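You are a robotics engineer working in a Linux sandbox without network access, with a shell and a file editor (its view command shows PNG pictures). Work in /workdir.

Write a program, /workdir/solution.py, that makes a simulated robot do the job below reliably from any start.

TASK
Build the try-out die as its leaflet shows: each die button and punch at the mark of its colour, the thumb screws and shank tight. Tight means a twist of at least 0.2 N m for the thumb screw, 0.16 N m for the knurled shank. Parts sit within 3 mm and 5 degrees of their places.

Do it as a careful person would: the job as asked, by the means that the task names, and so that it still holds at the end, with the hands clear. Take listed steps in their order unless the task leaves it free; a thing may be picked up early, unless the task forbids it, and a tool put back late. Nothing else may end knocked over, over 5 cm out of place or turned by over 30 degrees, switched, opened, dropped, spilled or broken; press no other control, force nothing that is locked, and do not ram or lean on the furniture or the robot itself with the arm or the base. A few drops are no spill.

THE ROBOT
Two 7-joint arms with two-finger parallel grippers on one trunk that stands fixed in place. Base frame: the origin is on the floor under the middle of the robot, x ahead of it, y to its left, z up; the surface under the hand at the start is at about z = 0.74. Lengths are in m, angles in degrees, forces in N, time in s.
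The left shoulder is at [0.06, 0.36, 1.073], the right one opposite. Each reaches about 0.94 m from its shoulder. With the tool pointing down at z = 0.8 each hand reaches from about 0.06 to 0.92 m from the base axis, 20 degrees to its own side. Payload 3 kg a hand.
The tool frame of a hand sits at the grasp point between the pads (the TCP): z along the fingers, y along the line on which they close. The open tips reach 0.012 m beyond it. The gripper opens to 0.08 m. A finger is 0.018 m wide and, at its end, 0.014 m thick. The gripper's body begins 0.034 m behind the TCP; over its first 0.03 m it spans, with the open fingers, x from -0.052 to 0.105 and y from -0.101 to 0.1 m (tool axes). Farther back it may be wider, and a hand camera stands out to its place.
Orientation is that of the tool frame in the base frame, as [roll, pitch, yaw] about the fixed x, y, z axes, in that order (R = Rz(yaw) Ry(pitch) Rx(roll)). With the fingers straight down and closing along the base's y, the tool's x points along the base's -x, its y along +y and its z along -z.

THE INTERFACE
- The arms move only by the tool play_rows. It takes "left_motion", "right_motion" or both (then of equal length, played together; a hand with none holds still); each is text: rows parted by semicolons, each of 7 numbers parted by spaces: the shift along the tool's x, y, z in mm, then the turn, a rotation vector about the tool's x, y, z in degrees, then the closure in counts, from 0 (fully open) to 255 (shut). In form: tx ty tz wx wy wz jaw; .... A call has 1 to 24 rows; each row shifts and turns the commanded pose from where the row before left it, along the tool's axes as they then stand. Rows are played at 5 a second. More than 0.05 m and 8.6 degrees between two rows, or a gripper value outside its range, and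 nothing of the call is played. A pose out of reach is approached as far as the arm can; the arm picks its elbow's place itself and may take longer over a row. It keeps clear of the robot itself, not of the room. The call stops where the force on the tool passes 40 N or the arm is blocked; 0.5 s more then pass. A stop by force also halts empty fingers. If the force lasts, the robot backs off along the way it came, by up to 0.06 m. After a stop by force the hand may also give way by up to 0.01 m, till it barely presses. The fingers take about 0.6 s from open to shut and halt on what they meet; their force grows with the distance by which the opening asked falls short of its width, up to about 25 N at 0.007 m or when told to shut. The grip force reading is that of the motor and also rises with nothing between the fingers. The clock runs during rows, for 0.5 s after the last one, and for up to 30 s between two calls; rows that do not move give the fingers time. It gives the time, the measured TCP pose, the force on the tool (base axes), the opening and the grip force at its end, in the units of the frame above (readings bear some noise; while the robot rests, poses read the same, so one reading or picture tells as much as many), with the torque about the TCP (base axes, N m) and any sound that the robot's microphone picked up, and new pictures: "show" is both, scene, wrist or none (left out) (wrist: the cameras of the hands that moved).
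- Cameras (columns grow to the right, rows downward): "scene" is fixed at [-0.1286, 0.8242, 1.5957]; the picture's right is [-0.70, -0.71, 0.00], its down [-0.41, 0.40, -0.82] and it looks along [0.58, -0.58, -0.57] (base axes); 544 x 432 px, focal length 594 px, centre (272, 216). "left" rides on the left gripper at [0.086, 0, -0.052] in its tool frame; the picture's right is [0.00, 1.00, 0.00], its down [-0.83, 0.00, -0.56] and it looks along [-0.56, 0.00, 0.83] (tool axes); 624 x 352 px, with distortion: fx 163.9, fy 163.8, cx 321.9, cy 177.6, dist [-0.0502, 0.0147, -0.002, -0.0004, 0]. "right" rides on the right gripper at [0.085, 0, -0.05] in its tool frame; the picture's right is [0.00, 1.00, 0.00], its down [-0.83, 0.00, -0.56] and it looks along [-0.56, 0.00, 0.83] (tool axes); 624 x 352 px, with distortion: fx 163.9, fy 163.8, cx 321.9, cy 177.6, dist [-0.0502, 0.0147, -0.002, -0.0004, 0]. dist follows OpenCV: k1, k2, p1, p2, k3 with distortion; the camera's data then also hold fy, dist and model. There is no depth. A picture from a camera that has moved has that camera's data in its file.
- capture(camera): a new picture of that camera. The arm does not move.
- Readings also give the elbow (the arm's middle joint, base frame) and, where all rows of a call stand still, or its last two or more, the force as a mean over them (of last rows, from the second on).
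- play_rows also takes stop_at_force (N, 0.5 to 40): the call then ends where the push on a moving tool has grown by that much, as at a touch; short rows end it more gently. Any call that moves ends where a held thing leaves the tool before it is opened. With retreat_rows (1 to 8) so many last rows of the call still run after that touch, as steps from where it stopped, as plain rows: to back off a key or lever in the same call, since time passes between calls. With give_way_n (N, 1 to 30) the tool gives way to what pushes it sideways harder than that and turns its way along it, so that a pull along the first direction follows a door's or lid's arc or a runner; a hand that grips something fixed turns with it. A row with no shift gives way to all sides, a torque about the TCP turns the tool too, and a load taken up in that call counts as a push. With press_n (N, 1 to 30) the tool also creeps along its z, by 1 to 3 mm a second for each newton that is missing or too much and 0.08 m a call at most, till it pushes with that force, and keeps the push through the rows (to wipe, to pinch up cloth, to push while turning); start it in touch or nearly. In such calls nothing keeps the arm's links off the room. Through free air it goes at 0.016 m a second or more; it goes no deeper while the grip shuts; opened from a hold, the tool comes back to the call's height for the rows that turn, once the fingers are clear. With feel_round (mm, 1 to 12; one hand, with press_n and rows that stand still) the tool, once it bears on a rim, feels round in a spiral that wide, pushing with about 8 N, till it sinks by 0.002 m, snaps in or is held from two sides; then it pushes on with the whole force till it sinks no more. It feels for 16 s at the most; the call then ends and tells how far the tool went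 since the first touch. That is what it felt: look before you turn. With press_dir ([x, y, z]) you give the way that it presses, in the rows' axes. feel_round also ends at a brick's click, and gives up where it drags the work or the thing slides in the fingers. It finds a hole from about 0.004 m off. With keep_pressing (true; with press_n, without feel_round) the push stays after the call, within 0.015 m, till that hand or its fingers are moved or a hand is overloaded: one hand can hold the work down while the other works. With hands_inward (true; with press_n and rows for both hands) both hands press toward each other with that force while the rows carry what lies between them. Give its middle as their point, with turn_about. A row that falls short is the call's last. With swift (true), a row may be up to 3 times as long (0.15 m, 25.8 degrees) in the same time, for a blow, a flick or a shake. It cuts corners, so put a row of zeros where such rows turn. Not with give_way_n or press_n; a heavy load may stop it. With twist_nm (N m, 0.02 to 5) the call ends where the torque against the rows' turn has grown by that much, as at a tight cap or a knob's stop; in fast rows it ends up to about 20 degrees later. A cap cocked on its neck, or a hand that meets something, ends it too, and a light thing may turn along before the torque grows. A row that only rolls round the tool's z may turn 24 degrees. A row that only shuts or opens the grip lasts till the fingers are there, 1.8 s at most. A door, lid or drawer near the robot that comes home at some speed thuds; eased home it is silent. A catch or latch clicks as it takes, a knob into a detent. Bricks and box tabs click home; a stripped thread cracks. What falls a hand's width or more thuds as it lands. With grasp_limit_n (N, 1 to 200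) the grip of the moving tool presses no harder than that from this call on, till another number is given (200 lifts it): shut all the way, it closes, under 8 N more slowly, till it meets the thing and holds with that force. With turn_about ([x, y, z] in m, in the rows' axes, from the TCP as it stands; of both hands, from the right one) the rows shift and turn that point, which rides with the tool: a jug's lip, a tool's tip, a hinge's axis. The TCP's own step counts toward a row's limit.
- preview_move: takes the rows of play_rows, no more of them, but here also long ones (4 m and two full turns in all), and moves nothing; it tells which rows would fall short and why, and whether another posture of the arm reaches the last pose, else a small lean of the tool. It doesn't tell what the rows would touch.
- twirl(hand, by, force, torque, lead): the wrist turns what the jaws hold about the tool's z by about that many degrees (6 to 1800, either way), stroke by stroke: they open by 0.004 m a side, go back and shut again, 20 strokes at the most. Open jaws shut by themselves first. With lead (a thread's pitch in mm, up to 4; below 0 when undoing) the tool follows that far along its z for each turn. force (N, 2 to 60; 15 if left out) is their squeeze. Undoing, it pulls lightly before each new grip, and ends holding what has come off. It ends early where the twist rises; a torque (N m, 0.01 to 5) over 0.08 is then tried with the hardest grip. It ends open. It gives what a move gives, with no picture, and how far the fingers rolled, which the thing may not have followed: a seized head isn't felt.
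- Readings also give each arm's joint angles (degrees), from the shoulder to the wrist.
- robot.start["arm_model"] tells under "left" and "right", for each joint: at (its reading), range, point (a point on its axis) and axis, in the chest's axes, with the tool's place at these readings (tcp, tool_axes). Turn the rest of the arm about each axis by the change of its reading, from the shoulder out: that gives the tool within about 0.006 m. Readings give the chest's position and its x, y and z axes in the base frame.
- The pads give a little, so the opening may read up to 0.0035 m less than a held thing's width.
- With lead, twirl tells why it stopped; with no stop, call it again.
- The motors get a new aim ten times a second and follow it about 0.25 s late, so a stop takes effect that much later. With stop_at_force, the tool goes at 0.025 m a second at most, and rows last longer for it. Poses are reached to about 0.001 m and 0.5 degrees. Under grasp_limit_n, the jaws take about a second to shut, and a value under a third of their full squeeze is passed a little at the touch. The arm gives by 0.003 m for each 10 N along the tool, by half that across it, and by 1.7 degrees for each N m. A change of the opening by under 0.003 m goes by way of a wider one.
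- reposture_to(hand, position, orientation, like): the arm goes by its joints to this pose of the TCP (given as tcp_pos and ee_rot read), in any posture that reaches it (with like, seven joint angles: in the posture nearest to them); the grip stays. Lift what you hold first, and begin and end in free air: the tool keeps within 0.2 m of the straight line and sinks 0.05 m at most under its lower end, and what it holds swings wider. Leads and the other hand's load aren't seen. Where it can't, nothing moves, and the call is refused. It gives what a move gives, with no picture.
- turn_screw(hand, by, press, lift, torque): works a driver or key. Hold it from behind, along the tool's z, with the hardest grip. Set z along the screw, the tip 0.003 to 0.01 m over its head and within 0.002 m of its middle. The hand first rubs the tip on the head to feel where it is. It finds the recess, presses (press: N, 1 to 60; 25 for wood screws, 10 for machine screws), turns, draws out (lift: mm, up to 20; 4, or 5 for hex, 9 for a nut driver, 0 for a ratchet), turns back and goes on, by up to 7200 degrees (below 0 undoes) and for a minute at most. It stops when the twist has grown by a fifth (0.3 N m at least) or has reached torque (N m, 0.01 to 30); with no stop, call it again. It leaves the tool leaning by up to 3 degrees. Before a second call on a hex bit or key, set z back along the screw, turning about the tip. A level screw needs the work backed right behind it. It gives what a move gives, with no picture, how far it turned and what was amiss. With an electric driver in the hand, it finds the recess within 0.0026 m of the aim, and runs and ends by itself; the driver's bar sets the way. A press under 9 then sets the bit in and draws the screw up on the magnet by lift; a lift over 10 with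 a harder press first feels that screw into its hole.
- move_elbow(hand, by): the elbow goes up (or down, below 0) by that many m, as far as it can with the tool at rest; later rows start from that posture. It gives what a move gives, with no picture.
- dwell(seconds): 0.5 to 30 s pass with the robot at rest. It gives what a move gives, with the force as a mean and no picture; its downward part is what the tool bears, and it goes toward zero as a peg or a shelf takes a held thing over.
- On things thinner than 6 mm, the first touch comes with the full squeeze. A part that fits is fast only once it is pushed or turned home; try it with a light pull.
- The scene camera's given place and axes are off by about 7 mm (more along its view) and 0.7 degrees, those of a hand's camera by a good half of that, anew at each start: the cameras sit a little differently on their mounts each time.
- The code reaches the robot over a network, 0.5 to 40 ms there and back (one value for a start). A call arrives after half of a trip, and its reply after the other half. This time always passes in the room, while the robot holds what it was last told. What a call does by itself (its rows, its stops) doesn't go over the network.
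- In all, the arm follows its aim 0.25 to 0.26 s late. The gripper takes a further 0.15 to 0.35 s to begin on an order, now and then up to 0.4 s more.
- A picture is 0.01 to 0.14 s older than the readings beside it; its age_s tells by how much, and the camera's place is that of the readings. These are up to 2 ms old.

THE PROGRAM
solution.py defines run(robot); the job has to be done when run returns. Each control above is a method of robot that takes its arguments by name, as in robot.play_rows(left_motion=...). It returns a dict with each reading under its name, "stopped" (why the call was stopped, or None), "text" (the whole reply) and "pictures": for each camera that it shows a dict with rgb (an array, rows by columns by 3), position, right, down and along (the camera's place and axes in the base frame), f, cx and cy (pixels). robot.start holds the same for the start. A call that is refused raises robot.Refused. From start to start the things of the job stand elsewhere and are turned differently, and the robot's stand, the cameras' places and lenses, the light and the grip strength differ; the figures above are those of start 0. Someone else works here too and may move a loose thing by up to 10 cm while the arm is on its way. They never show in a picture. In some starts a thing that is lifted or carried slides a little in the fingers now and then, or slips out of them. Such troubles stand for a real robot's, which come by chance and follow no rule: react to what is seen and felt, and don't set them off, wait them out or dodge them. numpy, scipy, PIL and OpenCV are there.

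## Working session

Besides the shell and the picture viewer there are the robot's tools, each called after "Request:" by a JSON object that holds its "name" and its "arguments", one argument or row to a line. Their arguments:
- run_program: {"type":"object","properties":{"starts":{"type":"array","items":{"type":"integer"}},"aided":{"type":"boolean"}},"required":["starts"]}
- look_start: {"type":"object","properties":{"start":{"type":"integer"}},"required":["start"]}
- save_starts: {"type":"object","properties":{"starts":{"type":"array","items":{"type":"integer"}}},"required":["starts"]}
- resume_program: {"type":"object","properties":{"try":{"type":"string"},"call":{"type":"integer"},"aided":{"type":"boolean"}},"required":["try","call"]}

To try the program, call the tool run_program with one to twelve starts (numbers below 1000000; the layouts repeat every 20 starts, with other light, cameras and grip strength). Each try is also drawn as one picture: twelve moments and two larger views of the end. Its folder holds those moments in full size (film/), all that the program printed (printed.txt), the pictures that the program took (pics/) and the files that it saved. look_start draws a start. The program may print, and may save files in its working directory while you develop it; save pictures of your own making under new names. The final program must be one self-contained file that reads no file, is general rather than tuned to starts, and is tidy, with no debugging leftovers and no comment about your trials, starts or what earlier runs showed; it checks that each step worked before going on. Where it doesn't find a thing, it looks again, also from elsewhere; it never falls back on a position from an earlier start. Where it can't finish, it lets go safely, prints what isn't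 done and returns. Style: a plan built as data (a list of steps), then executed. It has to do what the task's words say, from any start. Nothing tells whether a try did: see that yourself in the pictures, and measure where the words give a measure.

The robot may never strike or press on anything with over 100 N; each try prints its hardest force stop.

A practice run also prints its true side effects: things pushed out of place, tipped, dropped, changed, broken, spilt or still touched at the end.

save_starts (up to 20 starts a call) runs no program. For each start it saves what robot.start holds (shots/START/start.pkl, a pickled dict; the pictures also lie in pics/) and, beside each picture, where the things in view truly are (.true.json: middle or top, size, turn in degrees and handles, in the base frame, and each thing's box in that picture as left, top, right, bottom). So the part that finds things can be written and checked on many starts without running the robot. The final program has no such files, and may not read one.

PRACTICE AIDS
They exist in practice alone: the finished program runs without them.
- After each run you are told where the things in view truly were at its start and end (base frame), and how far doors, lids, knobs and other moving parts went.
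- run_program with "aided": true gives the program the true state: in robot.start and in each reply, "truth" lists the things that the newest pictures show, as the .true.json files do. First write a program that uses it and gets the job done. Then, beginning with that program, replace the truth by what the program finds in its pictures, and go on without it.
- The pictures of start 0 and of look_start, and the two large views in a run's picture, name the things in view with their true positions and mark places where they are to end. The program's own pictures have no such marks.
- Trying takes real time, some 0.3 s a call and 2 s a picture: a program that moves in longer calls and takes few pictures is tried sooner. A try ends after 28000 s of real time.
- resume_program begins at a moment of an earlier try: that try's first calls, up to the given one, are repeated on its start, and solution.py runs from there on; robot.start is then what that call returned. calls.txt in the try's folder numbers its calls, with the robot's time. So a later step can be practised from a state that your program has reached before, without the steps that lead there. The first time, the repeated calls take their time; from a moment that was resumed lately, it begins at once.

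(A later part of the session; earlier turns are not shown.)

```bash
cd /workdir && grep -l "plan_roll 3.3" runs/031_start*/log.txt; awk '$1>850' runs/031_start13/log.txt | grep "SEEN\|plan_\|RESULT\|PRINT\|stop" | cut -c1-200; tail -25 runs/031_start13/log.txt | cut -c1-240
```

```text
runs/031_start13/log.txt
 850.5  RESULT True _drop black punch 0 151
 869.0  plan_transfer gold punch [758.  315.  739.8] y-3.7 t0.0 err [-0.   0.   0.3] trueT 0 left cost 0.8 lean 10 hold [-9.6  0.  54.2] y180.0 t170.0 out [ 0.  0. 30.] (0.4s)
 878.1    . play_ l 8 stop_=8 [758.  315.5 794.9] F [-0.5, -0.1, 0.0] w 29.0 !! head pan, tilt: [1.1, 35.0]
 929.5  SEEN B[ 61 304   7] a55 gold punch [770.7 223.4 744.4] y51.8 t85.1 err [0.8 0.4 0.9] trueT 87
 929.5  plan_transfer gold punch [770.7 223.4 744.4] y51.8 t85.1 err [0.8 0.4 0.9] trueT 87 BLOCKED (0.2s)
 929.5  plan_transfer gold punch [770.7 223.4 744.4] y51.8 t85.1 err [0.8 0.4 0.9] trueT 87 BLOCKED (0.3s)
 929.5  plan_transfer gold punch [770.7 223.4 744.4] y51.8 t85.1 err [0.8 0.4 0.9] trueT 87 BLOCKED (0.2s)
 929.5  plan_transfer gold punch [770.7 223.4 744.4] y51.8 t85.1 err [0.8 0.4 0.9] trueT 87 BLOCKED (0.3s)
 929.5  plan_roll 100.0 (0.0s)
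 929.5  plan_push 12.1 [804.7 292.7 760.9] y159.5 t180.0 [ -7. -18.   0.] (10.2s)
 956.3    . play_ l 13 stop_=10 [806.3 294.  759.6] F [0.5, -0.6, 1.1] w 0.0 !! head pan, tilt: [1.1, 35.0]
 957.0    . play_ l 1 stop_=10 [804.1 291.4 760.7] F [0.2, 0.5, 0.4] w 0.0 !! head pan, tilt: [1.1, 35.0]
 957.7    . play_ l 1 stop_=10 [805.5 293.8 760.1] F [0.0, 0.6, 0.4] w 0.0 !! head pan, tilt: [1.1, 35.0]
 958.4    . play_ l 1 stop_=10 [804.5 293.6 761.8] F [-0.5, 0.7, -0.1] w 0.0 !! head pan, tilt: [1.1, 35.0]
 960.9    . play_ l 10 stop_=15 [800.1 279.1 762.7] F [0.0, 1.0, 0.6] w 0.0 !! head pan, tilt: [1.1, 35.0]
 979.6  SEEN B[ 58 292   6] a53 gold punch [766.8 212.  744.4] y-18.9 t86.2 err [0.5 0.4 0.4] trueT 87
 979.6  plan_transfer gold punch [766.8 212.  744.4] y-18.9 t86.2 err [0.5 0.4 0.4] trueT 87 BLOCKED (0.2s)
 979.6  plan_transfer gold punch [766.8 212.  744.4] y-18.9 t86.2 err [0.5 0.4 0.4] trueT 87 BLOCKED (0.2s)
 979.6  plan_transfer gold punch [766.8 212.  744.4] y-18.9 t86.2 err [0.5 0.4 0.4] trueT 87 BLOCKED (0.2s)
 979.6  plan_transfer gold punch [766.8 212.  744.4] y-18.9 t86.2 err [0.5 0.4 0.4] trueT 87 BLOCKED (0.2s)
 979.6  plan_roll 100.0 (0.0s)
 979.6  plan_push 14.8 [790.3 282.3 759.8] y172.9 t180.0 [ -2. -19.   0.] (8.4s)
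1008.9    . play_ l 13 stop_=10 [789.2 282.6 759.5] F [0.1, -0.1, -0.4] w 0.0 !! head pan, tilt: [1.1, 35.0]
1009.6    . play_ l 1 stop_=10 [790.  282.9 759.4] F [0.0, -1.1, 0.1] w 0.0 !! head pan, tilt: [1.1, 35.0]
1012.1    . play_ l 10 stop_=15 [789.2 265.8 760.2] F [-0.3, -0.7, 0.5] w 0.0 !! head pan, tilt: [1.1, 35.0]
1033.8  SEEN B[ 55 280   6] a45 gold punch [760.1 202.3 744.6] y73.7 t86.5 err [0.8 0.2 0.4] trueT 87
1033.8  plan_transfer gold punch [760.1 202.3 744.6] y73.7 t86.5 err [0.8 0.2 0.4] trueT 87 BLOCKED (0.2s)
1033.8  plan_transfer gold punch [760.1 202.3 744.6] y73.7 t86.5 err [0.8 0.2 0.4] trueT 87 BLOCKED (0.2s)
1033.8  plan_transfer gold punch [760.1 202.3 744.6] y73.7 t86.5 err [0.8 0.2 0.4] trueT 87 BLOCKED (0.2s)
1033.8  plan_transfer gold punch [760.1 202.3 744.6] y73.7 t86.5 err [0.8 0.2 0.4] trueT 87 BLOCKED (0.2s)
1033.8  plan_roll 100.0 (0.0s)
1033.8  plan_push 23.9 [773.5 250.  759.7] y150.3 t180.0 [  5. -18.   0.] (4.8s)
1053.8  plan_transfer black punch [724.7 184.4 752. ] y1.8 t0.0 err [ 0.7 -0.6  0.5] trueT 0 left cost 2.5 lean 0 hold [-0.  0. 58.] y180.0 t180.0 out [ 0.  0. 30.] (1.5s)
1069.6    . play_ l 1 stop_=10 [724.  184.3 840.2] F [0.5, 0.3, -0.4] w 28.5 !! head pan, tilt: [1.1, 35.0]
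1071.9    . play_ l 9 stop_=8 [725.3 184.7 810. ] F [0.3, 0.3, 0.0] w 28.5 !! head pan, tilt: [1.1, 35.0]
1083.8      . play_ l 5 stop_=10 [730.3 327.6 866. ] F [0.1, 0.0, -0.4] w 13.9 !! head pan, tilt: [1.1, 35.0]
1084.5      . play_ l 1 stop_=10 [730.4 328.7 866.1] F [-0.2, -1.0, -1.2] w 13.9 !! head pan, tilt: [1.1, 35.0]
1088.3      . play_ l 17 give_=2 stop_=6 [730.6 328.6 837. ] F [0.4, 0.2, -0.3] w 13.9 !! head pan, tilt: [1.1, 35.0]
1090.9      . play_ l 10 give_=2 stop_=10 [730.4 328.3 821.5] F [0.1, -0.2, -1.6] w 13.9 !! head pan, tilt: [1.1, 35.0]
1111.6  SEEN B[ 54 279   7] a46 gold punch [759.9 201.7 744.8] y131.0 t86.4 err [ 0.5 -0.2  0.6] trueT 87
1111.6  plan_transfer gold punch [759.9 201.7 744.8] y131.0 t86.4 err [ 0.5 -0.2  0.6] trueT 87 BLOCKED (0.2s)
1111.6  plan_transfer gold punch [759.9 201.7 744.8] y131.0 t86.4 err [ 0.5 -0.2  0.6] trueT 87 BLOCKED (0.2s)
1111.6  plan_transfer gold punch [759.9 201.7 744.8] y131.0 t86.4 err [ 0.5 -0.2  0.6] trueT 87 BLOCKED (0.2s)
1111.6  plan_transfer gold punch [759.9 201.7 744.8] y131.0 t86.4 err [ 0.5 -0.2  0.6] trueT 87 BLOCKED (0.2s)
1111.6  plan_roll 100.0 (0.0s)
1111.6  plan_push 16.6 [773.  249.5 760. ] y150.6 t180.0 [  5. -18.   0.] (4.4s)
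1134.9    . play_ l 12 stop_=10 [773.8 248.9 762.5] F [0.6, 0.0, -0.7] w 0.0 !! head pan, tilt: [1.1, 35.0]
1135.6    . play_ l 1 stop_=10 [772.7 248.8 759. ] F [0.0, 0.2, -0.5] w 0.0 !! head pan, tilt: [1.1, 35.0]
1136.3    . play_ l 1 stop_=10 [774.2 249.8 760.5] F [0.3, -0.6, 0.4] w 0.0 !! head pan, tilt: [1.1, 35.0]
1137.0    . play_ l 1 stop_=10 [773.3 249.7 759.1] F [-0.3, 0.2, -0.8] w 0.0 !! head pan, tilt: [1.1, 35.0]
1139.5    . play_ l 10 stop_=15 [775.7 234.6 760. ] F [-0.7, -1.0, -0.1] w 0.0 !! head pan, tilt: [1.1, 35.0]
1157.7  SEEN B[ 64 270   6] a53 gold punch [772.6 189.8 744.3] y-14.2 t86.1 err [ 0.5 -0.7  0.3] trueT 87
1157.7  plan_transfer gold punch [772.6 189.8 744.3] y-14.2 t86.1 err [ 0.5 -0.7  0.3] trueT 87 BLOCKED (0.2s)
1157.7  plan_transfer gold punch [772.6 189.8 744.3] y-14.2 t86.1 err [ 0.5 -0.7  0.3] trueT 87 BLOCKED (0.2s)
1157.7  plan_transfer gold punch [772.6 189.8 744.3] y-14.2 t86.1 err [ 0.5 -0.7  0.3] trueT 87 BLOCKED (0.2s)
1157.7  plan_transfer gold punch [772.6 189.8 744.3] y-14.2 t86.1 err [ 0.5 -0.7  0.3] trueT 87 BLOCKED (0.2s)
1157.7  plan_roll 100.0 (0.0s)
1157.7  plan_push 14.9 [821.1 253.5 754.8] y112.7 t180.0 [-12. -15.   0.] (9.0s)
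1183.2    . play_ l 13 stop_=10 [820.6 252.7 754.4] F [0.1, -0.4, -0.6] w 0.3 !! head pan, tilt: [1.1, 35.0]
1185.7    . play_ l 10 stop_=15 [811.7 242.9 755.6] F [0.6, 0.0, -0.4] w 0.3 !! head pan, tilt: [1.1, 35.0]
1204.3  SEEN B[ 55 260   7] a53 gold punch [763.8 180.1 744.2] y4.3 t85.4 err [ 0.4 -0.3  0.6] trueT 87
1204.3  plan_transfer gold punch [763.8 180.1 744.2] y4.3 t85.4 err [ 0.4 -0.3  0.6] trueT 87 BLOCKED (0.2s)
1204.3  plan_transfer gold punch [763.8 180.1 744.2] y4.3 t85.4 err [ 0.4 -0.3  0.6] trueT 87 BLOCKED (0.4s)
1204.3  plan_transfer gold punch [763.8 180.1 744.2] y4.3 t85.4 err [ 0.4 -0.3  0.6] trueT 87 BLOCKED (0.2s)
1204.3  plan_transfer gold punch [763.8 180.1 744.2] y4.3 t85.4 err [ 0.4 -0.3  0.6] trueT 87 BLOCKED (0.4s)
1204.3  plan_roll 100.0 (0.0s)
1204.3  plan_push 18.8 [802.  249.7 760.4] y113.4 t180.0 [ -2. -19.   0.] (5.3s)
1223.2    . play_ l 13 stop_=10 [801.6 250.6 760.8] F [-0.6, -0.9, -0.3] w 0.0 !! head pan, tilt: [1.1, 35.0]
1225.7    . play_ l 10 stop_=15 [800.6 234.3 760.6] F [0.6, -0.5, 0.2] w 0.0 !! head pan, tilt: [1.1, 35.0]
1242.0  SEEN B[ 53 250   7] a46 gold punch [759.4 172.  744.5] y-7.2 t85.8 err [ 0.7 -0.7  0.7] trueT 87
1242.0  plan_transfer gold punch [759.4 172.  744.5] y-7.2 t85.8 err [ 0.7 -0.7  0.7] trueT 87 BLOCKED (0.1s)
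1242.0  plan_transfer gold punch [759.4 172.  744.5] y-7.2 t85.8 err [ 0.7 -0.7  0.7] trueT 87 BLOCKED (0.3s)
1242.0  plan_transfer gold punch [759.4 172.  744.5] y-7.2 t85.8 err [ 0.7 -0.7  0.7] trueT 87 BLOCKED (0.1s)
1242.0  plan_transfer gold punch [759.4 172.  744.5] y-7.2 t85.8 err [ 0.7 -0.7  0.7] trueT 87 BLOCKED (0.4s)
1242.0  plan_roll 3.3 [798.6 204.9 771.7] y105.0 t165.0 [15. 26.  0.] (0.6s)
1255.2    . play_ l 12 stop_=10 [799.3 203.1 773.4] F [0.6, 0.3, -0.6] w 0.2 !! head pan, tilt: [1.1, 35.0]
1255.9    . play_ l 1 stop_=10 [798.3 205.5 771.9] F [-0.4, 0.4, 0.8] w 0.2 !! head pan, tilt: [1.1, 35.0]
1264.5  RESULT False _drop gold punch 6 414
1269.6  PRINT The die is built.
1237.0  . play_ l 14 [721.  152.7 842.2] F [-0.9, -0.6, -0.5] w 80.3 [   0.   44.   20.   92.  -19.   48. -122.] !! head pan, tilt: [1.1, 35.0]
1238.0  . view 142
1241.0  . play_ l 10 [744.4 252.6 842.4] F [-0.4, -0.7, -0.4] w 80.3 [ -13.   55.   25.   72.   -2.   72. -129.] !! head pan, tilt: [1.1, 35.0]
1242.0  . view 143
1242.0  find_parts missing [] (3.9s)
1242.0  SEEN B[ 53 250   7] a46 gold punch [759.4 172.  744.5] y-7.2 t85.8 err [ 0.7 -0.7  0.7] trueT 87
1242.0  plan_transfer gold punch [759.4 172.  744.5] y-7.2 t85.8 err [ 0.7 -0.7  0.7] trueT 87 BLOCKED (0.1s)
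1242.0  plan_transfer gold punch [759.4 172.  744.5] y-7.2 t85.8 err [ 0.7 -0.7  0.7] trueT 87 BLOCKED (0.3s)
1242.0  plan_transfer gold punch [759.4 172.  744.5] y-7.2 t85.8 err [ 0.7 -0.7  0.7] trueT 87 BLOCKED (0.1s)
1242.0  plan_transfer gold punch [759.4 172.  744.5] y-7.2 t85.8 err [ 0.7 -0.7  0.7] trueT 87 BLOCKED (0.4s)
1242.0  plan_roll 3.3 [798.6 204.9 771.7] y105.0 t165.0 [15. 26.  0.] (0.6s)
1242.0  push gold punch
1249.7    . play_ l 1 [744.4 252.7 842.2] F [-0.4, 0.3, -0.1] w 0.2 [ -13.   55.   25.   72.   -2.   72. -129.] !! head pan, tilt: [1.1, 35.0]
1252.2    . play_ l 10 [794.6 217.8 819.1] F [0.2, -0.3, 0.4] w 0.2 [ -1.  52.  13.  81.   6.  42. -72.] !! head pan, tilt: [1.1, 35.0]
1255.2    . play_ l 12 stop_=10 [799.3 203.1 773.4] F [0.6, 0.3, -0.6] w 0.2 !! head pan, tilt: [1.1, 35.0]
1255.9    . play_ l 1 stop_=10 [798.3 205.5 771.9] F [-0.4, 0.4, 0.8] w 0.2 !! head pan, tilt: [1.1, 35.0]
1261.0    . play_ l 23 press=4 [813.1 230.8 768.7] F [0.0, -1.5, 5.0] w 0.2 !! head pan, tilt: [1.1, 35.0]
1263.4    . play_ l 8 [813.5 230.9 806.1] F [-0.4, 0.6, -0.2] w 0.2 [ -1.  57.  12.  73.   6.  46. -74.] !! head pan, tilt: [1.1, 35.0]
1264.5    . play_ l 1 [813.4 230.9 806. ] F [0.4, 0.7, 0.9] w 20.0 [ -1.  57.  12.  73.   6.  46. -74.] !! head pan, tilt: [1.1, 35.0]
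1264.5  RESULT False _drop gold punch 6 414
1264.5  STEP cycle cpu 309
1264.5  STEP cycle cpu 309
1264.5  STEP take the hands away cpu 309
1269.6  . play_ l 21 [ 360.3  398.1 1074.3] F [0.2, -0.7, 0.3] w 20.0 [-11. -47.   3. 159.   2.  68.  -9.] !! head pan, tilt: [1.1, 35.0]
1269.6  PRINT The die is built.
```

```bash
cd /workdir && ls runs/031_start13 runs/031_start13/film; ls runs/031_start13/pics | tail -3; grep -ih "gold.*punch\|punch.*gold" runs/031_start13/*.txt runs/031_start13/*.json 2>/dev/null | grep -v "plan_\|SEEN\|RESULT" | tail -5 | cut -c1-400; cat dev/extra.py | head -80; cat dev/mk.sh
```

```text
runs/031_start13:
calls.txt
film
film.png
log.txt
pics
printed.txt
solution.py
views.pkl

runs/031_start13/film:
00_0s.png
01_37s.png
02_113s.png
03_142s.png
04_202s.png
05_294s.png
06_412s.png
07_583s.png
08_806s.png
09_949s.png
10_1124s.png
11_1270s.png
726_left.png
729_left.json
729_left.png
 979.6  push gold punch
1111.6  push gold punch
1157.7  push gold punch
1204.3  push gold punch
1242.0  push gold punch


# ---- dev only: cut-off
class _Cut(Exception): pass
_rec=Job.recover
def _r(s):
    T=[x.split(':')[0] for x in _S['trouble'] if 'slipped' not in x]
    if (len(T)>2 and T[-1]==T[-2]==T[-3]) or _S['t']>3500: raise _Cut()
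    _rec(s)
Job.recover=_r
_ins=Job.inspect
def _n(s,*a):
    if _S['t']>3600: raise _Cut()
    return _ins(s,*a)
Job.inspect=_n
cd /workdir; cat src/*.py dev/logtail.py "$@" > solution.py; python -m py_compile solution.py
```

```bash
cd /workdir && cat src/40_arm.py; for s in 10 13; do grep -B14 -A8 "no room" runs/031_start$s/log.txt | cut -c1-200; echo; done
```

```text
# ------------------------------------------------------------------ the arms

class Trouble(Exception):
    """Something did not go as it should; the step may be tried again."""


class Linkage:
    """The joints of one arm."""

    def __init__(self, model, chest):
        self.zero = np.array(model["at"])
        self.low, self.high = np.transpose(model["range"])
        self.pivots = apply(chest, model["point"])
        self.axes = unit(np.array(model["axis"])) @ chest[:3, :3].T
        self.tool = chest @ frame(model["tcp"], Rotation.from_matrix(np.transpose(model["tool_axes"])).as_matrix())
        self.shoulder = self.pivots[0]

    def forward(self, joints):
        """For each row of joint angles: the tool's pose, and the pivots and axes of the joints."""
        motion, pivots, axes = np.tile(np.eye(4), (len(joints), 1, 1)), [], []
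        for pivot, axis, angles in zip(self.pivots, self.axes, np.radians(joints - self.zero).T):
            pivots.append(motion[:, :3, :3] @ pivot + motion[:, :3, 3])
            axes.append(motion[:, :3, :3] @ axis)
            motion[:, :3, :3] = motion[:, :3, :3] @ Rotation.from_rotvec(np.outer(angles, axis)).as_matrix()
            motion[:, :3, 3] = pivots[-1] - motion[:, :3, :3] @ pivot
        return motion @ self.tool, np.stack(pivots, 1), np.stack(axes, 1)

    def solve(self, poses):
        """For each tool pose: joint angles with the elbow up, and by how many degrees they are within limits."""
        poses = np.array(poses)
        joints = np.tile(self.zero, (len(poses), 1))
        for round_ in range(28):
            now, pivots, axes = self.forward(joints)
            along = now[:, :3, 2]
            twist = np.arctan2(np.sum(now[:, :3, 1] * poses[:, :3, 0] - now[:, :3, 0] * poses[:, :3, 1], 1),
                               np.sum(now[:, :3, :2] * poses[:, :3, :2], (1, 2)))
            error = np.c_[4 * (poses - now)[:, :3, 3], np.cross(along, poses[:, :3, 2]) + along * twist[:, None]]
            effect = np.concatenate([4 * np.cross(axes, now[:, None, :3, 3] - pivots), axes], 2)
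            ease = np.radians(-joints) * [0, 0, 0.5, 0, 0.1, 0, 0] * (round_ < 20)
            ease[:, 6] = twist * np.sum(along * axes[:, 6], 1)
            error -= np.einsum("njk,nj->nk", effect, ease)
            push = np.linalg.solve(effect.transpose(0, 2, 1) @ effect + 0.004 * np.eye(6), error[..., None])
            step = (effect @ push)[..., 0]
            joints = joints + np.degrees(ease + step / np.maximum(1, norm(step) / 0.35)[:, None])
        middle = (self.low + self.high) / 2
        joints = middle + wrapped(joints - middle)
        to_limits = np.minimum(joints - self.low, self.high - joints) + (0, 0, 0, 3, 0, 0, 0)  # the elbow may fold up
        slack = np.minimum(to_limits.min(1), np.abs(joints[:, 3]) - 38)
        return joints, np.where(norm(error) < 0.01, slack, -90)


class Arm:
    """One arm: what it last read, what it holds, and its moves."""

    def __init__(self, robot, name):
        start = robot.start
        self.robot, self.name = robot, name
        self.linkage = Linkage(start["arm_model"][name], frame(start["chest position"], np.transpose(start["chest axes"])))
        self.rest = frame(self.linkage.shoulder * (1, 1.1, 1) + (0.3, 0, 0)) @ DOWN
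        self.opening = self.width = OPEN
        self.load = None  # the body in the fingers, with its pose in the tool's frame
        self.snags = []   # the grasps and pushes that have been tried, each with where the part was
        self.read(start)
        self.camera = Camera(start["pictures"][name], self.pose)

    def read(self, reply):
        def reading(key):
            return np.array(reply[f"{self.name}_{key}"])

        before = self.width
        self.pose = frame(reading("tcp_pos"), Rotation.from_euler("xyz", reading("ee_rot"), degrees=True).as_matrix())
        self.width, self.joints, self.stopped = float(reading("grip_width")), reading("joint angles"), reply["stopped"]
        if self.load and (self.is_shut or self.width < before - 4 * MM):
            raise Trouble(f"the {self.load.kind.name} slipped")
        return reply

    def distance(self, points):
        return norm((points - self.linkage.shoulder)[..., :2])

    @property
    def is_shut(self):
        return self.width < 2.5 * MM

    @property
    def held(self):
        return Body(self.load.kind, self.pose @ self.load.pose)

    @property
    def at_rest(self):
        return mismatch(self.pose, self.rest) < 0.03

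    def play(self, poses, **options):
        """Goes through these poses, one to a row, till a call is stopped."""
        jaw = round(255 * (1 - self.opening / OPEN))
        steps = [step_between(np.eye(4), inverse(a) @ b) for a, b in zip([self.pose, *poses], poses)]
        rows = [" ".join(f"{value:.3f}" for value in (*step[:3] / MM, *np.degrees(step[3:]))) + f" {jaw}" for step in steps]
        for first in range(0, len(rows), 24):
            self.read(self.robot.play_rows(**{f"{self.name}_motion": ";".join(rows[first:first + 24])}, **options))
            if self.stopped:
                return

    def move(self, *targets, pace=0.03, **options):
        """Goes along straight lines through these poses, by at most `pace` metres in a row."""
        self.play(along_lines([self.pose, *targets], pace, 8), **options)

    def bear_down(self, poses, force, **options):
        """Goes through these poses, but as much lower as it takes to press down with that force."""
        self.play(poses, press_n=force, press_dir=(-self.pose[2, :3]).tolist(), **options)

    def settle(self, target, within=0.5 * MM):
        """Goes to a pose close by, and takes up what the joints have left over."""
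        for _ in range(4):
            if mismatch(self.pose, target) > within:
                self.move(target, pace=5 * MM, stop_at_force=10)
                if self.stopped:
                    return

    def swivel(self, target):
        """Turns on the spot to a pose, the way round that the wrist can go."""
        halfway = self.linkage.forward((self.joints + self.linkage.solve([target])[0]) / 2)[0][0]
        self.move(frame(target[:3, 3], halfway[:3, :3]), target)

    def raise_elbow(self):
        """Brings the elbow back up, where the plans take it to be."""
        joints, slack = self.linkage.solve([self.pose])
        now, wanted = self.linkage.forward(np.vstack([self.joints, joints]))[1][:, 3, 2]
        if slack[0] > 0 and wanted - now > 0.015:
            self.read(self.robot.move_elbow(hand=self.name, by=float(wanted - now)))

    def untwist(self):
        """At rest, brings the joints back to the posture that the plans take them to have."""
        angles = Rotation.from_matrix(self.rest[:3, :3]).as_euler("xyz", degrees=True)
        self.read(self.robot.reposture_to(hand=self.name, position=self.rest[:3, 3].tolist(), orientation=angles.tolist(),
                                          like=self.linkage.solve([self.rest])[0][0].tolist()))

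    def grip(self, opening):
        if opening != self.opening:
            self.opening = opening
            self.play([self.pose])

    def twirl(self, torque, lead):
        """Turns what is between the fingers in, by three turns at most. Gives the twist that ended it, if one did."""
        self.read(self.robot.twirl(hand=self.name, by=1080, force=30, torque=torque, lead=lead))
        slipping = re.search(r"at about ([\d.]+) N m", self.stopped or "")
        return float(slipping[1]) if slipping else torque * ("torque asked" in (self.stopped or ""))

    def look(self):
        self.read(self.robot.dwell(seconds=0.5))
        return View(self.robot.capture(camera=self.name)["pictures"][self.name], self.camera, self.pose, self.width)
 562.9    . play_ r 24 [646.8  75.  885.7] F [-0.4, -0.3, -0.2] w 29.2 [ 26.  40.  18.  97. -79.  43. -42.]
 565.7    . play_ r 7 [688.  192.9 840.5] F [0.8, -0.2, -0.1] w 29.2 [ 32.  61.  16.  70. -90.  33. -80.]
 566.7    . view 70
 567.8    . play_ r 1 stop_=10 [687.1 192.1 841.8] F [-0.1, 0.4, 0.0] w 29.2
 570.1    . play_ r 9 stop_=8 [687.5 191.4 812.6] F [0.3, 0.4, 0.0] w 29.2
 570.8    . play_ r 1 stop_=10 [687.6 192.4 810.1] F [0.1, 0.4, -0.3] w 29.2
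 571.6    . play_ r 1 stop_=10 [687.3 192.5 812.8] F [0.6, -0.1, -0.2] w 29.2
 572.3    . play_ r 1 stop_=10 [687.4 192.7 811.1] F [-0.2, -0.9, 0.1] w 29.2
 573.5    . play_ r 1 [687.4 192.8 811.3] F [0.6, 0.9, -0.1] w 13.5 [ 33.  64.  15.  67. -92.  32. -79.]
 576.0    . play_ r 10 [685.5 191.5 841.1] F [-0.6, 0.2, -1.1] w 13.5 [ 31.  60.  18.  70. -92.  34. -79.]
 577.0      . view 71
 577.0      lock_on silver punch 0.35 (0.2s)
 577.0    check_load silver punch [690.4 192.3 781.8] y-171.3 t0.1 err [0.4 0.3 0.3] trueT 0 hold [-42.    0.   41.9] y180.0 t130.0 (0.4s)
 577.0  put
 577.0  PRINT there is no room to put the silver punch down as it is held
 577.0  recover
 577.0    put
 578.9      . play_ r 1 [687.  192.6 841.4] F [-0.1, 0.1, -0.5] w 13.5 [ 31.  61.  18.  70. -92.  34. -80.]
 580.0        . view 72
 580.0        lock_on silver punch 0.36 (0.2s)
 580.0      check_load silver punch [692.  193.7 782.9] y-171.3 t0.1 err [ 0.  -0.3  0.4] trueT 0 hold [-42.    0.   41.9] y180.0 t130.0 (0.3s)
 581.9        . play_ r 5 stop_=10 [688.8 192.3 829.5] F [0.2, 0.0, -0.8] w 13.5
 582.6        . play_ r 1 stop_=10 [687.4 191.6 829.1] F [-0.4, 0.0, 0.0] w 13.5

 814.8    . view 102
 815.8    . play_ r 1 stop_=10 [719.9 182.  840.4] F [-0.3, 0.3, 0.3] w 29.2 !! head pan, tilt: [1.1, 35.0]
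 816.5    . play_ r 1 stop_=10 [719.9 180.9 841.5] F [-0.4, 0.1, -0.5] w 29.2 !! head pan, tilt: [1.1, 35.0]
 818.7    . play_ r 8 stop_=8 [721.  180.7 811.8] F [0.1, -1.1, 0.4] w 29.2 !! head pan, tilt: [1.1, 35.0]
 819.6    . play_ r 1 stop_=10 [718.9 181.5 811.2] F [-0.1, 0.0, 0.3] w 29.2 !! head pan, tilt: [1.1, 35.0]
 820.3    . play_ r 1 stop_=10 [719.  181.7 812.4] F [0.9, 0.2, 0.6] w 29.2 !! head pan, tilt: [1.1, 35.0]
 821.1    . play_ r 1 stop_=10 [720.4 180.4 810.6] F [0.1, -0.4, -0.5] w 29.2 !! head pan, tilt: [1.1, 35.0]
 821.8    . play_ r 1 stop_=10 [720.5 181.4 811.4] F [-0.5, 0.3, 0.4] w 29.2 !! head pan, tilt: [1.1, 35.0]
 822.9    . play_ r 1 [720.2 181.7 811.5] F [1.1, -0.7, 0.6] w 13.6 [  32.   70.    3.   60.  -72.    0. -112.] !! head pan, tilt: [1.1, 35.0]
 825.4    . play_ r 10 [719.2 181.3 841.5] F [-1.4, 0.3, -1.1] w 13.6 [  31.   65.    5.   64.  -71.    1. -114.] !! head pan, tilt: [1.1, 35.0]
 826.4      . view 103
 826.4      lock_on black punch 0.47 (0.2s)
 826.4    check_load black punch [722.9 183.8 781.9] y-145.0 t0.2 err [-0.  -0.1 -0.6] trueT 0 hold [-42.4   0.   41.8] y180.0 t130.0 (0.4s)
 826.4  put
 826.4  PRINT there is no room to put the black punch down as it is held
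 826.4  recover
 826.4    put
 828.4      . play_ r 1 [720.3 182.3 842.4] F [-0.4, 0.4, -1.0] w 13.6 [  31.   66.    4.   64.  -72.    1. -113.] !! head pan, tilt: [1.1, 35.0]
 829.4        . view 104
 829.4        lock_on black punch 0.45 (0.2s)
 829.4      check_load black punch [724.4 184.9 782.9] y-145.0 t0.3 err [ 0.2 -0.  -0.6] trueT 0 hold [-42.4   0.   41.8] y180.0 t130.0 (0.4s)
 831.4        . play_ r 5 stop_=10 [719.6 181.6 830.1] F [-0.2, -0.1, -1.5] w 13.6 !! head pan, tilt: [1.1, 35.0]
 832.1        . play_ r 1 stop_=10 [720.6 182.  829.3] F [0.2, 0.6, -0.2] w 13.6 !! head pan, tilt: [1.1, 35.0]
```

View /workdir/runs/031_start13/film.png

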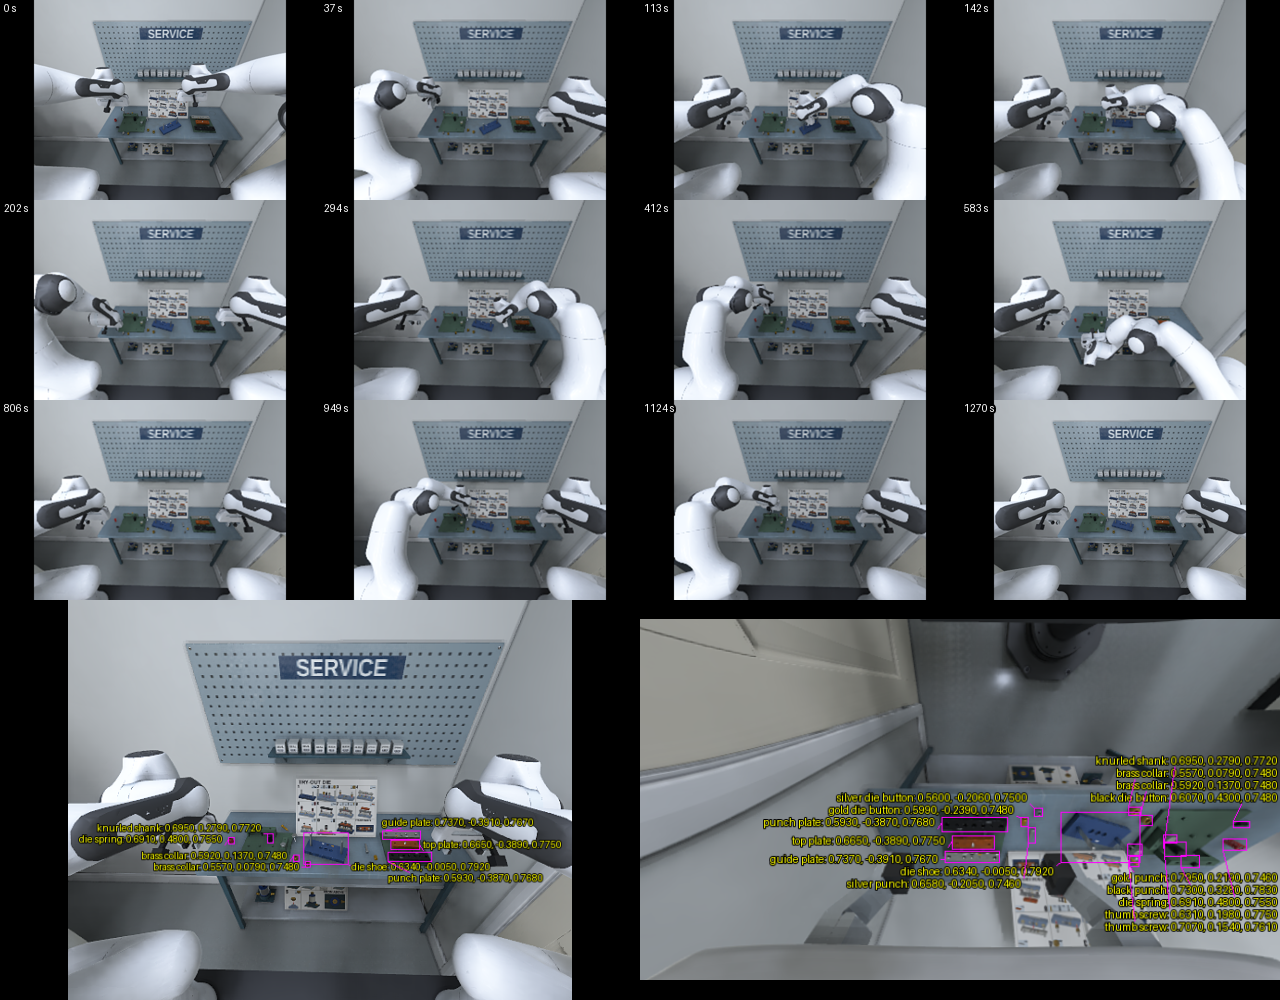

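```bash
cd /workdir && cat dev/pl.py; sed -n 1,60p dev/logtail.py | cut -c1-220; cat runs/029_start207/printed.txt | cut -c1-200; wc -l runs/029_start207/calls.txt; ls /tmp/*.pkl /tmp/*.py 2>/dev/null | tail -20
```

```text
# replay of a plain (unlogged) run from its pictures
exec(open('/workdir/dev/load.py').read())
import json,os
KINDS={k.name:k for k in (*PARTS,SHOE,TRAY,BOARD,BENCH,UNSEEN)}
class Plain:
    def __init__(s,run,n):
        s.dir=f'/workdir/runs/{int(run):03d}_start{n}';s.start=pickle.load(open(f'/workdir/shots/{n}/start.pkl','rb'));s.arms={k:Arm(s,k) for k in('left','right')};s.m={k:a.camera.mount.copy() for k,a in s.arms.items()}
        s.N=sorted({int(os.path.basename(f).split('_')[0]) for f in glob.glob(s.dir+'/pics/*t.png')})[1:]
        c=f'/tmp/plain_{run}_{n}.pkl'
        if not os.path.exists(c):
            V=[s.view(i) for i in s.N[:18]];S=Scene(V[:4]);S.find_fixtures(V[4:]);S.find_parts(V[4:])
            pickle.dump(([[(b.kind.name,b.pose) for b in g] for g in([S.bench],S.fixtures,S.die,S.loose)],{k:(a.camera.mount,a.camera.cast) for k,a in s.arms.items()}),open(c,'wb'))
        s.g,M=pickle.load(open(c,'rb'))
        for k,a in s.arms.items(): a.camera.mount=M[k][0];a.camera.whites=[M[k][1]]*20
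    def scene(s):
        sc=Scene.__new__(Scene);g=[[Body(KINDS[n],p.copy()) for n,p in x] for x in s.g];sc.bench=g[0][0];sc.fixtures,sc.die,sc.loose=g[1:];return sc
    def view(s,i,width=.08):
        f=glob.glob(f'{s.dir}/pics/{i:03d}_*t.png')[0];k='left' if 'left' in f else 'right';j=json.load(open(f[:-3]+'json'));j['rgb']=cv2.imread(f)[...,::-1]
        ax=Rotation.from_matrix(np.transpose([j[x] for x in('right','down','along')])).as_matrix()
        return View(j,s.arms[k].camera,frame(j['position'],ax)@inverse(s.m[k]),width)


# ---- dev logging
import pickle as _pk,time as _tm,traceback as _tb,builtins as _bi
np.set_printoptions(precision=2,suppress=True,linewidth=200)
_L=open('log.txt','w');_V=open('views.pkl','wb');_S=dict(t=0,n=0,depth=0,truth=[],job=None,last=None,trouble=[])
def _log(*a): _bi.print('%6.1f'%_S['t'],'  '*_S['depth'],*a,file=_L,flush=True)
def print(*a): _log('PRINT',*a);_S['trouble'].append(' '.join(map(str,a))[:110])
def _pr(p): return '%s y%.1f t%.1f'%((p[:3,3]*1000).round(1),heading(p[:,0]),angle_between(p[:3,2],UP))
def _err(b):
    c=[t for t in _S['truth'] if t['name']==b.kind.name]
    if not c: return f'{b.kind.name} {_pr(b.pose)}'
    t=min(c,key=lambda t:norm(b.middle-t['centre']));return f"{b.kind.name} {_pr(b.pose)} err {((b.middle-t['centre'])/MM).round(1)} trueT {t['tilt']}"
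class _R:
    def __init__(s,r): s.r=r;s.start=r.start;s.Refused=r.Refused
    def __getattr__(s,n):
        def f(**k):
            r=getattr(s.r,n)(**k);_S['t']=r.get('t',_S['t'])
            if n=='capture':
                a=next(a for a in _S['job'].arms if a.name==k['camera']);p=dict(r['pictures'][a.name]);p['rgb']=cv2.imencode('.png',p['rgb'])[1];_S['truth']=r.get('truth') or [];sc=_S['job'].scene
                _pk.dump(dict(arm=a.name,pic=p,tool=a.pose,width=a.width,truth=r.get('truth'),joints=a.joints,t=_S['t'],mount=a.camera.mount,load=a.load and (a.load.kind.name,a.load.pose),
                  scene=sc and [[(b.kind.name,b.pose) for b in g] for g in ([sc.bench],sc.fixtures,sc.die,sc.loose)]),_V);_V.flush();_log('. view',_S['n']);_S['n']+=1
            elif n!='dwell':
                h=k.get('hand') or ('left' if 'left_motion' in k else 'right');o={a:b for a,b in k.items() if 'motion' not in a and a not in('hand','press_dir')};x=[l for l in r['text'].split('\n') if l and not l.startsw
                _log('.',n[:5],h[0],k.get(h+'_motion','').count(';')+1,*[f'{a[:5]}={b}' for a,b in o.items()],(np.array(r[h+'_tcp_pos'])*1000).round(1),'F',r[h+'_wrist_force'],'w',round(r[h+'_grip_width']*1000,1),*([np.r
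            return r
        return f
def _wrap(owner,name,post=None):
    g=globals();f=g[name] if owner is None else getattr(owner,name)
    def w(*a,**k):
        t=_tm.process_time()
        if not post: _log(name,*[x.kind.name for x in a if hasattr(x,'kind')])
        _S['depth']+=1
        try: r=f(*a,**k)
        finally: _S['depth']-=1
        if post: _log(name,post(r,*a),'(%.1fs)'%(_tm.process_time()-t))
        return r
    if owner is None: g[name]=w
    else: setattr(owner,name,w)
for _n in 'take put let_go recover overview push'.split():
    if hasattr(Job,_n): _wrap(Job,_n)
_wrap(None,'plan_transfer',lambda T,arms,p,*a:_err(p)+(' BLOCKED' if T.cost>=BLOCKED else f' {T.arm.name} cost {T.cost:.1f} lean {angle_between(T.grasp[:3,2],-UP):.0f} hold {_pr(T.hold)} out {(np.array(T.way_out[-1])/MM)
_wrap(None,'plan_push',lambda T,*a:f'{T.cost:.1f}'+(f' {_pr(T.grasp)} {(T.way_out[0]/MM).round()}' if T.arm and T.cost<99 else ''))
_wrap(Scene,'confirm_die',lambda r,s,*a:_err(s.die[0]))
_wrap(None,'plan_drag',lambda r,*a:r)
_wrap(None,'plan_release',lambda r,*a:'cost %.1f fall %.0f'%(r[0],r[2]/MM)) if 0 else 0
_wrap(Scene,'find_die',lambda r,s,*a:_err(s.die[0]))
_wrap(Scene,'find_parts',lambda r,s,*a:'missing '+str([k.name for k in (collections.Counter(PARTS)-collections.Counter(b.kind for b in s.die+s.loose)).elements()]))
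_wrap(Job,'check_load',lambda r,j,a,*x:_err(Body(a.load.kind,a.pose@a.load.pose))+' hold '+_pr(a.load.pose))
_wrap(Scene,'went_down',lambda r,s,p,v:f'{r} {_err(p)}')
_wrap(Job,'lower',lambda r,*a:r)
_wrap(Seat,'holds',lambda r,seat,p,sc:f'{r} {_err(p)} off {((p.middle-apply(seat.pose(sc),p.shape.middle))/MM).round(1)}')
_wrap(None,'lock_on',lambda r,b,*a:'%s %.2f'%(b[0].kind.name,r))
def _state(a,**k):
    sc=_S['job'].scene;return dict(arm=a.name,tool=a.pose,width=a.width,opening=a.opening,joints=a.joints,t=_S['t'],load=a.load and (a.load.kind.name,a.load.pose),scene=sc and [[(b.kind.name,b.pose) for b in g] for g in 
_route=route
def route(a,tg,sc):
    try: return _route(a,tg,sc)
    except Trouble: _pk.dump(_state(a,target=tg),_V);raise
_att=Job.attempt
fit the thumb screw: the thumb screw slipped
fit the thumb screw: the thumb screw does not come to sit in its place
fit the thumb screw: the thumb screw does not come to sit in its place
fit the thumb screw: the thumb screw does not come to sit in its place
fit the thumb screw: the thumb screw does not come to sit in its place
fit the thumb screw: the thumb screw does not come to sit in its place
fit the thumb screw: the thumb screw does not come to sit in its place
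fit the thumb screw: the thumb screw does not come to sit in its place
Not done: fit the thumb screw; tighten the thumb screw; tighten the thumb screw; fit the knurled shank; tighten the knurled shank
2711 runs/029_start207/calls.txt
/tmp/90_f.py
/tmp/90_g.py
/tmp/a.py
/tmp/b.py
/tmp/d.py
/tmp/e.py
/tmp/fail1.pkl
/tmp/fail18.pkl
/tmp/fail6.pkl
/tmp/fail9.pkl
/tmp/holds.pkl
/tmp/m.py
/tmp/plain_29_207.pkl
/tmp/q.py
/tmp/res0.pkl
/tmp/res1.pkl
/tmp/s207.py
/tmp/tail.py
/tmp/w.py
```

```bash
cd /workdir && cat /tmp/s207.py; sed -n '60,100p' dev/logtail.py | cut -c1-260; sed -n '690,770p' runs/029_start207/calls.txt | cut -c1-90 | awk 'NR%3==0'; ls runs/029_start207/pics | grep png | sed -n '150,200p' | tr '\n' ' '
```

```text
exec(open('/workdir/dev/pl.py').read())
R=Plain(29,207);sc=R.scene();sc.die[0].pose=frame((.616,-.048,.74))@turn('z',-89)
for s in SEATS[:-1]: sc.die.append(Body(s.kind,s.pose(sc)))
sc.loose=sc.loose_of(SHANK);arms=list(R.arms.values());ims=[]
V=[R.view(i) for i in (895,898,901)];sc.find_parts(V,np.array([.732,.096,.75]),.12);p=sc.loose_of(SCREW)[0]
_att=Job.attempt
def _a(s,step):
    _log('STEP',step.name,'cpu %.0f'%_tm.process_time());return _att(s,step)
Job.attempt=_a
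_init=Job.__init__
def _i(s,r): _S['job']=s;_init(s,r)
Job.__init__=_i
_run=run
def run(robot):
    _pk.dump(dict(robot.start),_V);t=_tm.process_time()
    try: _run(_R(robot))
    except Exception: _log(_tb.format_exc());_S['trouble'].append('CRASH '+_tb.format_exc()[-150:])
    _bi.print('cpu %.0f'%(_tm.process_time()-t),len(_S['trouble']),[x[:60] for x in _S['trouble'][-2:]])
_wrap(None,'plan_roll',lambda T,*a:f'{T.cost:.1f}'+(f' {_pr(T.grasp)} {(T.way_out[0]/MM).round()}' if T.arm and T.cost<99 else ''))
692 1223.6 s play_rows
695 1229.8 s play_rows
698 1232.7 s play_rows
701 1235.8 s play_rows
704 1240.5 s play_rows
707 1249.3 s dwell
710 1252.5 s play_rows
713 1257.4 s dwell
716 1262.6 s play_rows
719 1268.7 s play_rows
722 1272.1 s play_rows
725 1275.8 s play_rows
728 1279.0 s play_rows
731 1285.5 s play_rows
734 1288.9 s play_rows
737 1291.8 s play_rows
740 1298.6 s play_rows
743 1301.2 s capture
746 1316.6 s play_rows
749 1328.0 s play_rows
752 1331.8 s play_rows
755 1336.1 s dwell
758 1339.0 s dwell
761 1342.4 s dwell
764 1346.0 s dwell
767 1349.3 s dwell
770 1357.6 s play_rows
1539_left.png 153_left.png 1542_left.png 1545_left.png 1548_left.png 1561_left.png 1564_left.png 1567_left.png 156_left.png 1570_left.png 1573_left.png 1578_left.png 1592_left.png 1595_left.png 1598_left.png 1601_left.png 1604_left.png 1607_left.png 1611_left.png 1614_left.png 161_left.png 1627_left.png 1630_left.png 1633_left.png 1636_left.png 1639_left.png 1642_left.png 1645_left.png 1648_left.png 1652_right.png 1655_right.png 1658_right.png 1661_right.png 1664_right.png 1668_right.png 1671_right.png 1674_right.png 1677_right.png 1682_left.png 1685_left.png 1689_left.png 168_left.png 1702_left.png 1705_left.png 1708_left.png 1711_left.png 1714_left.png 1718_left.png 1732_left.png 1735_left.png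 1738_left.png 
```

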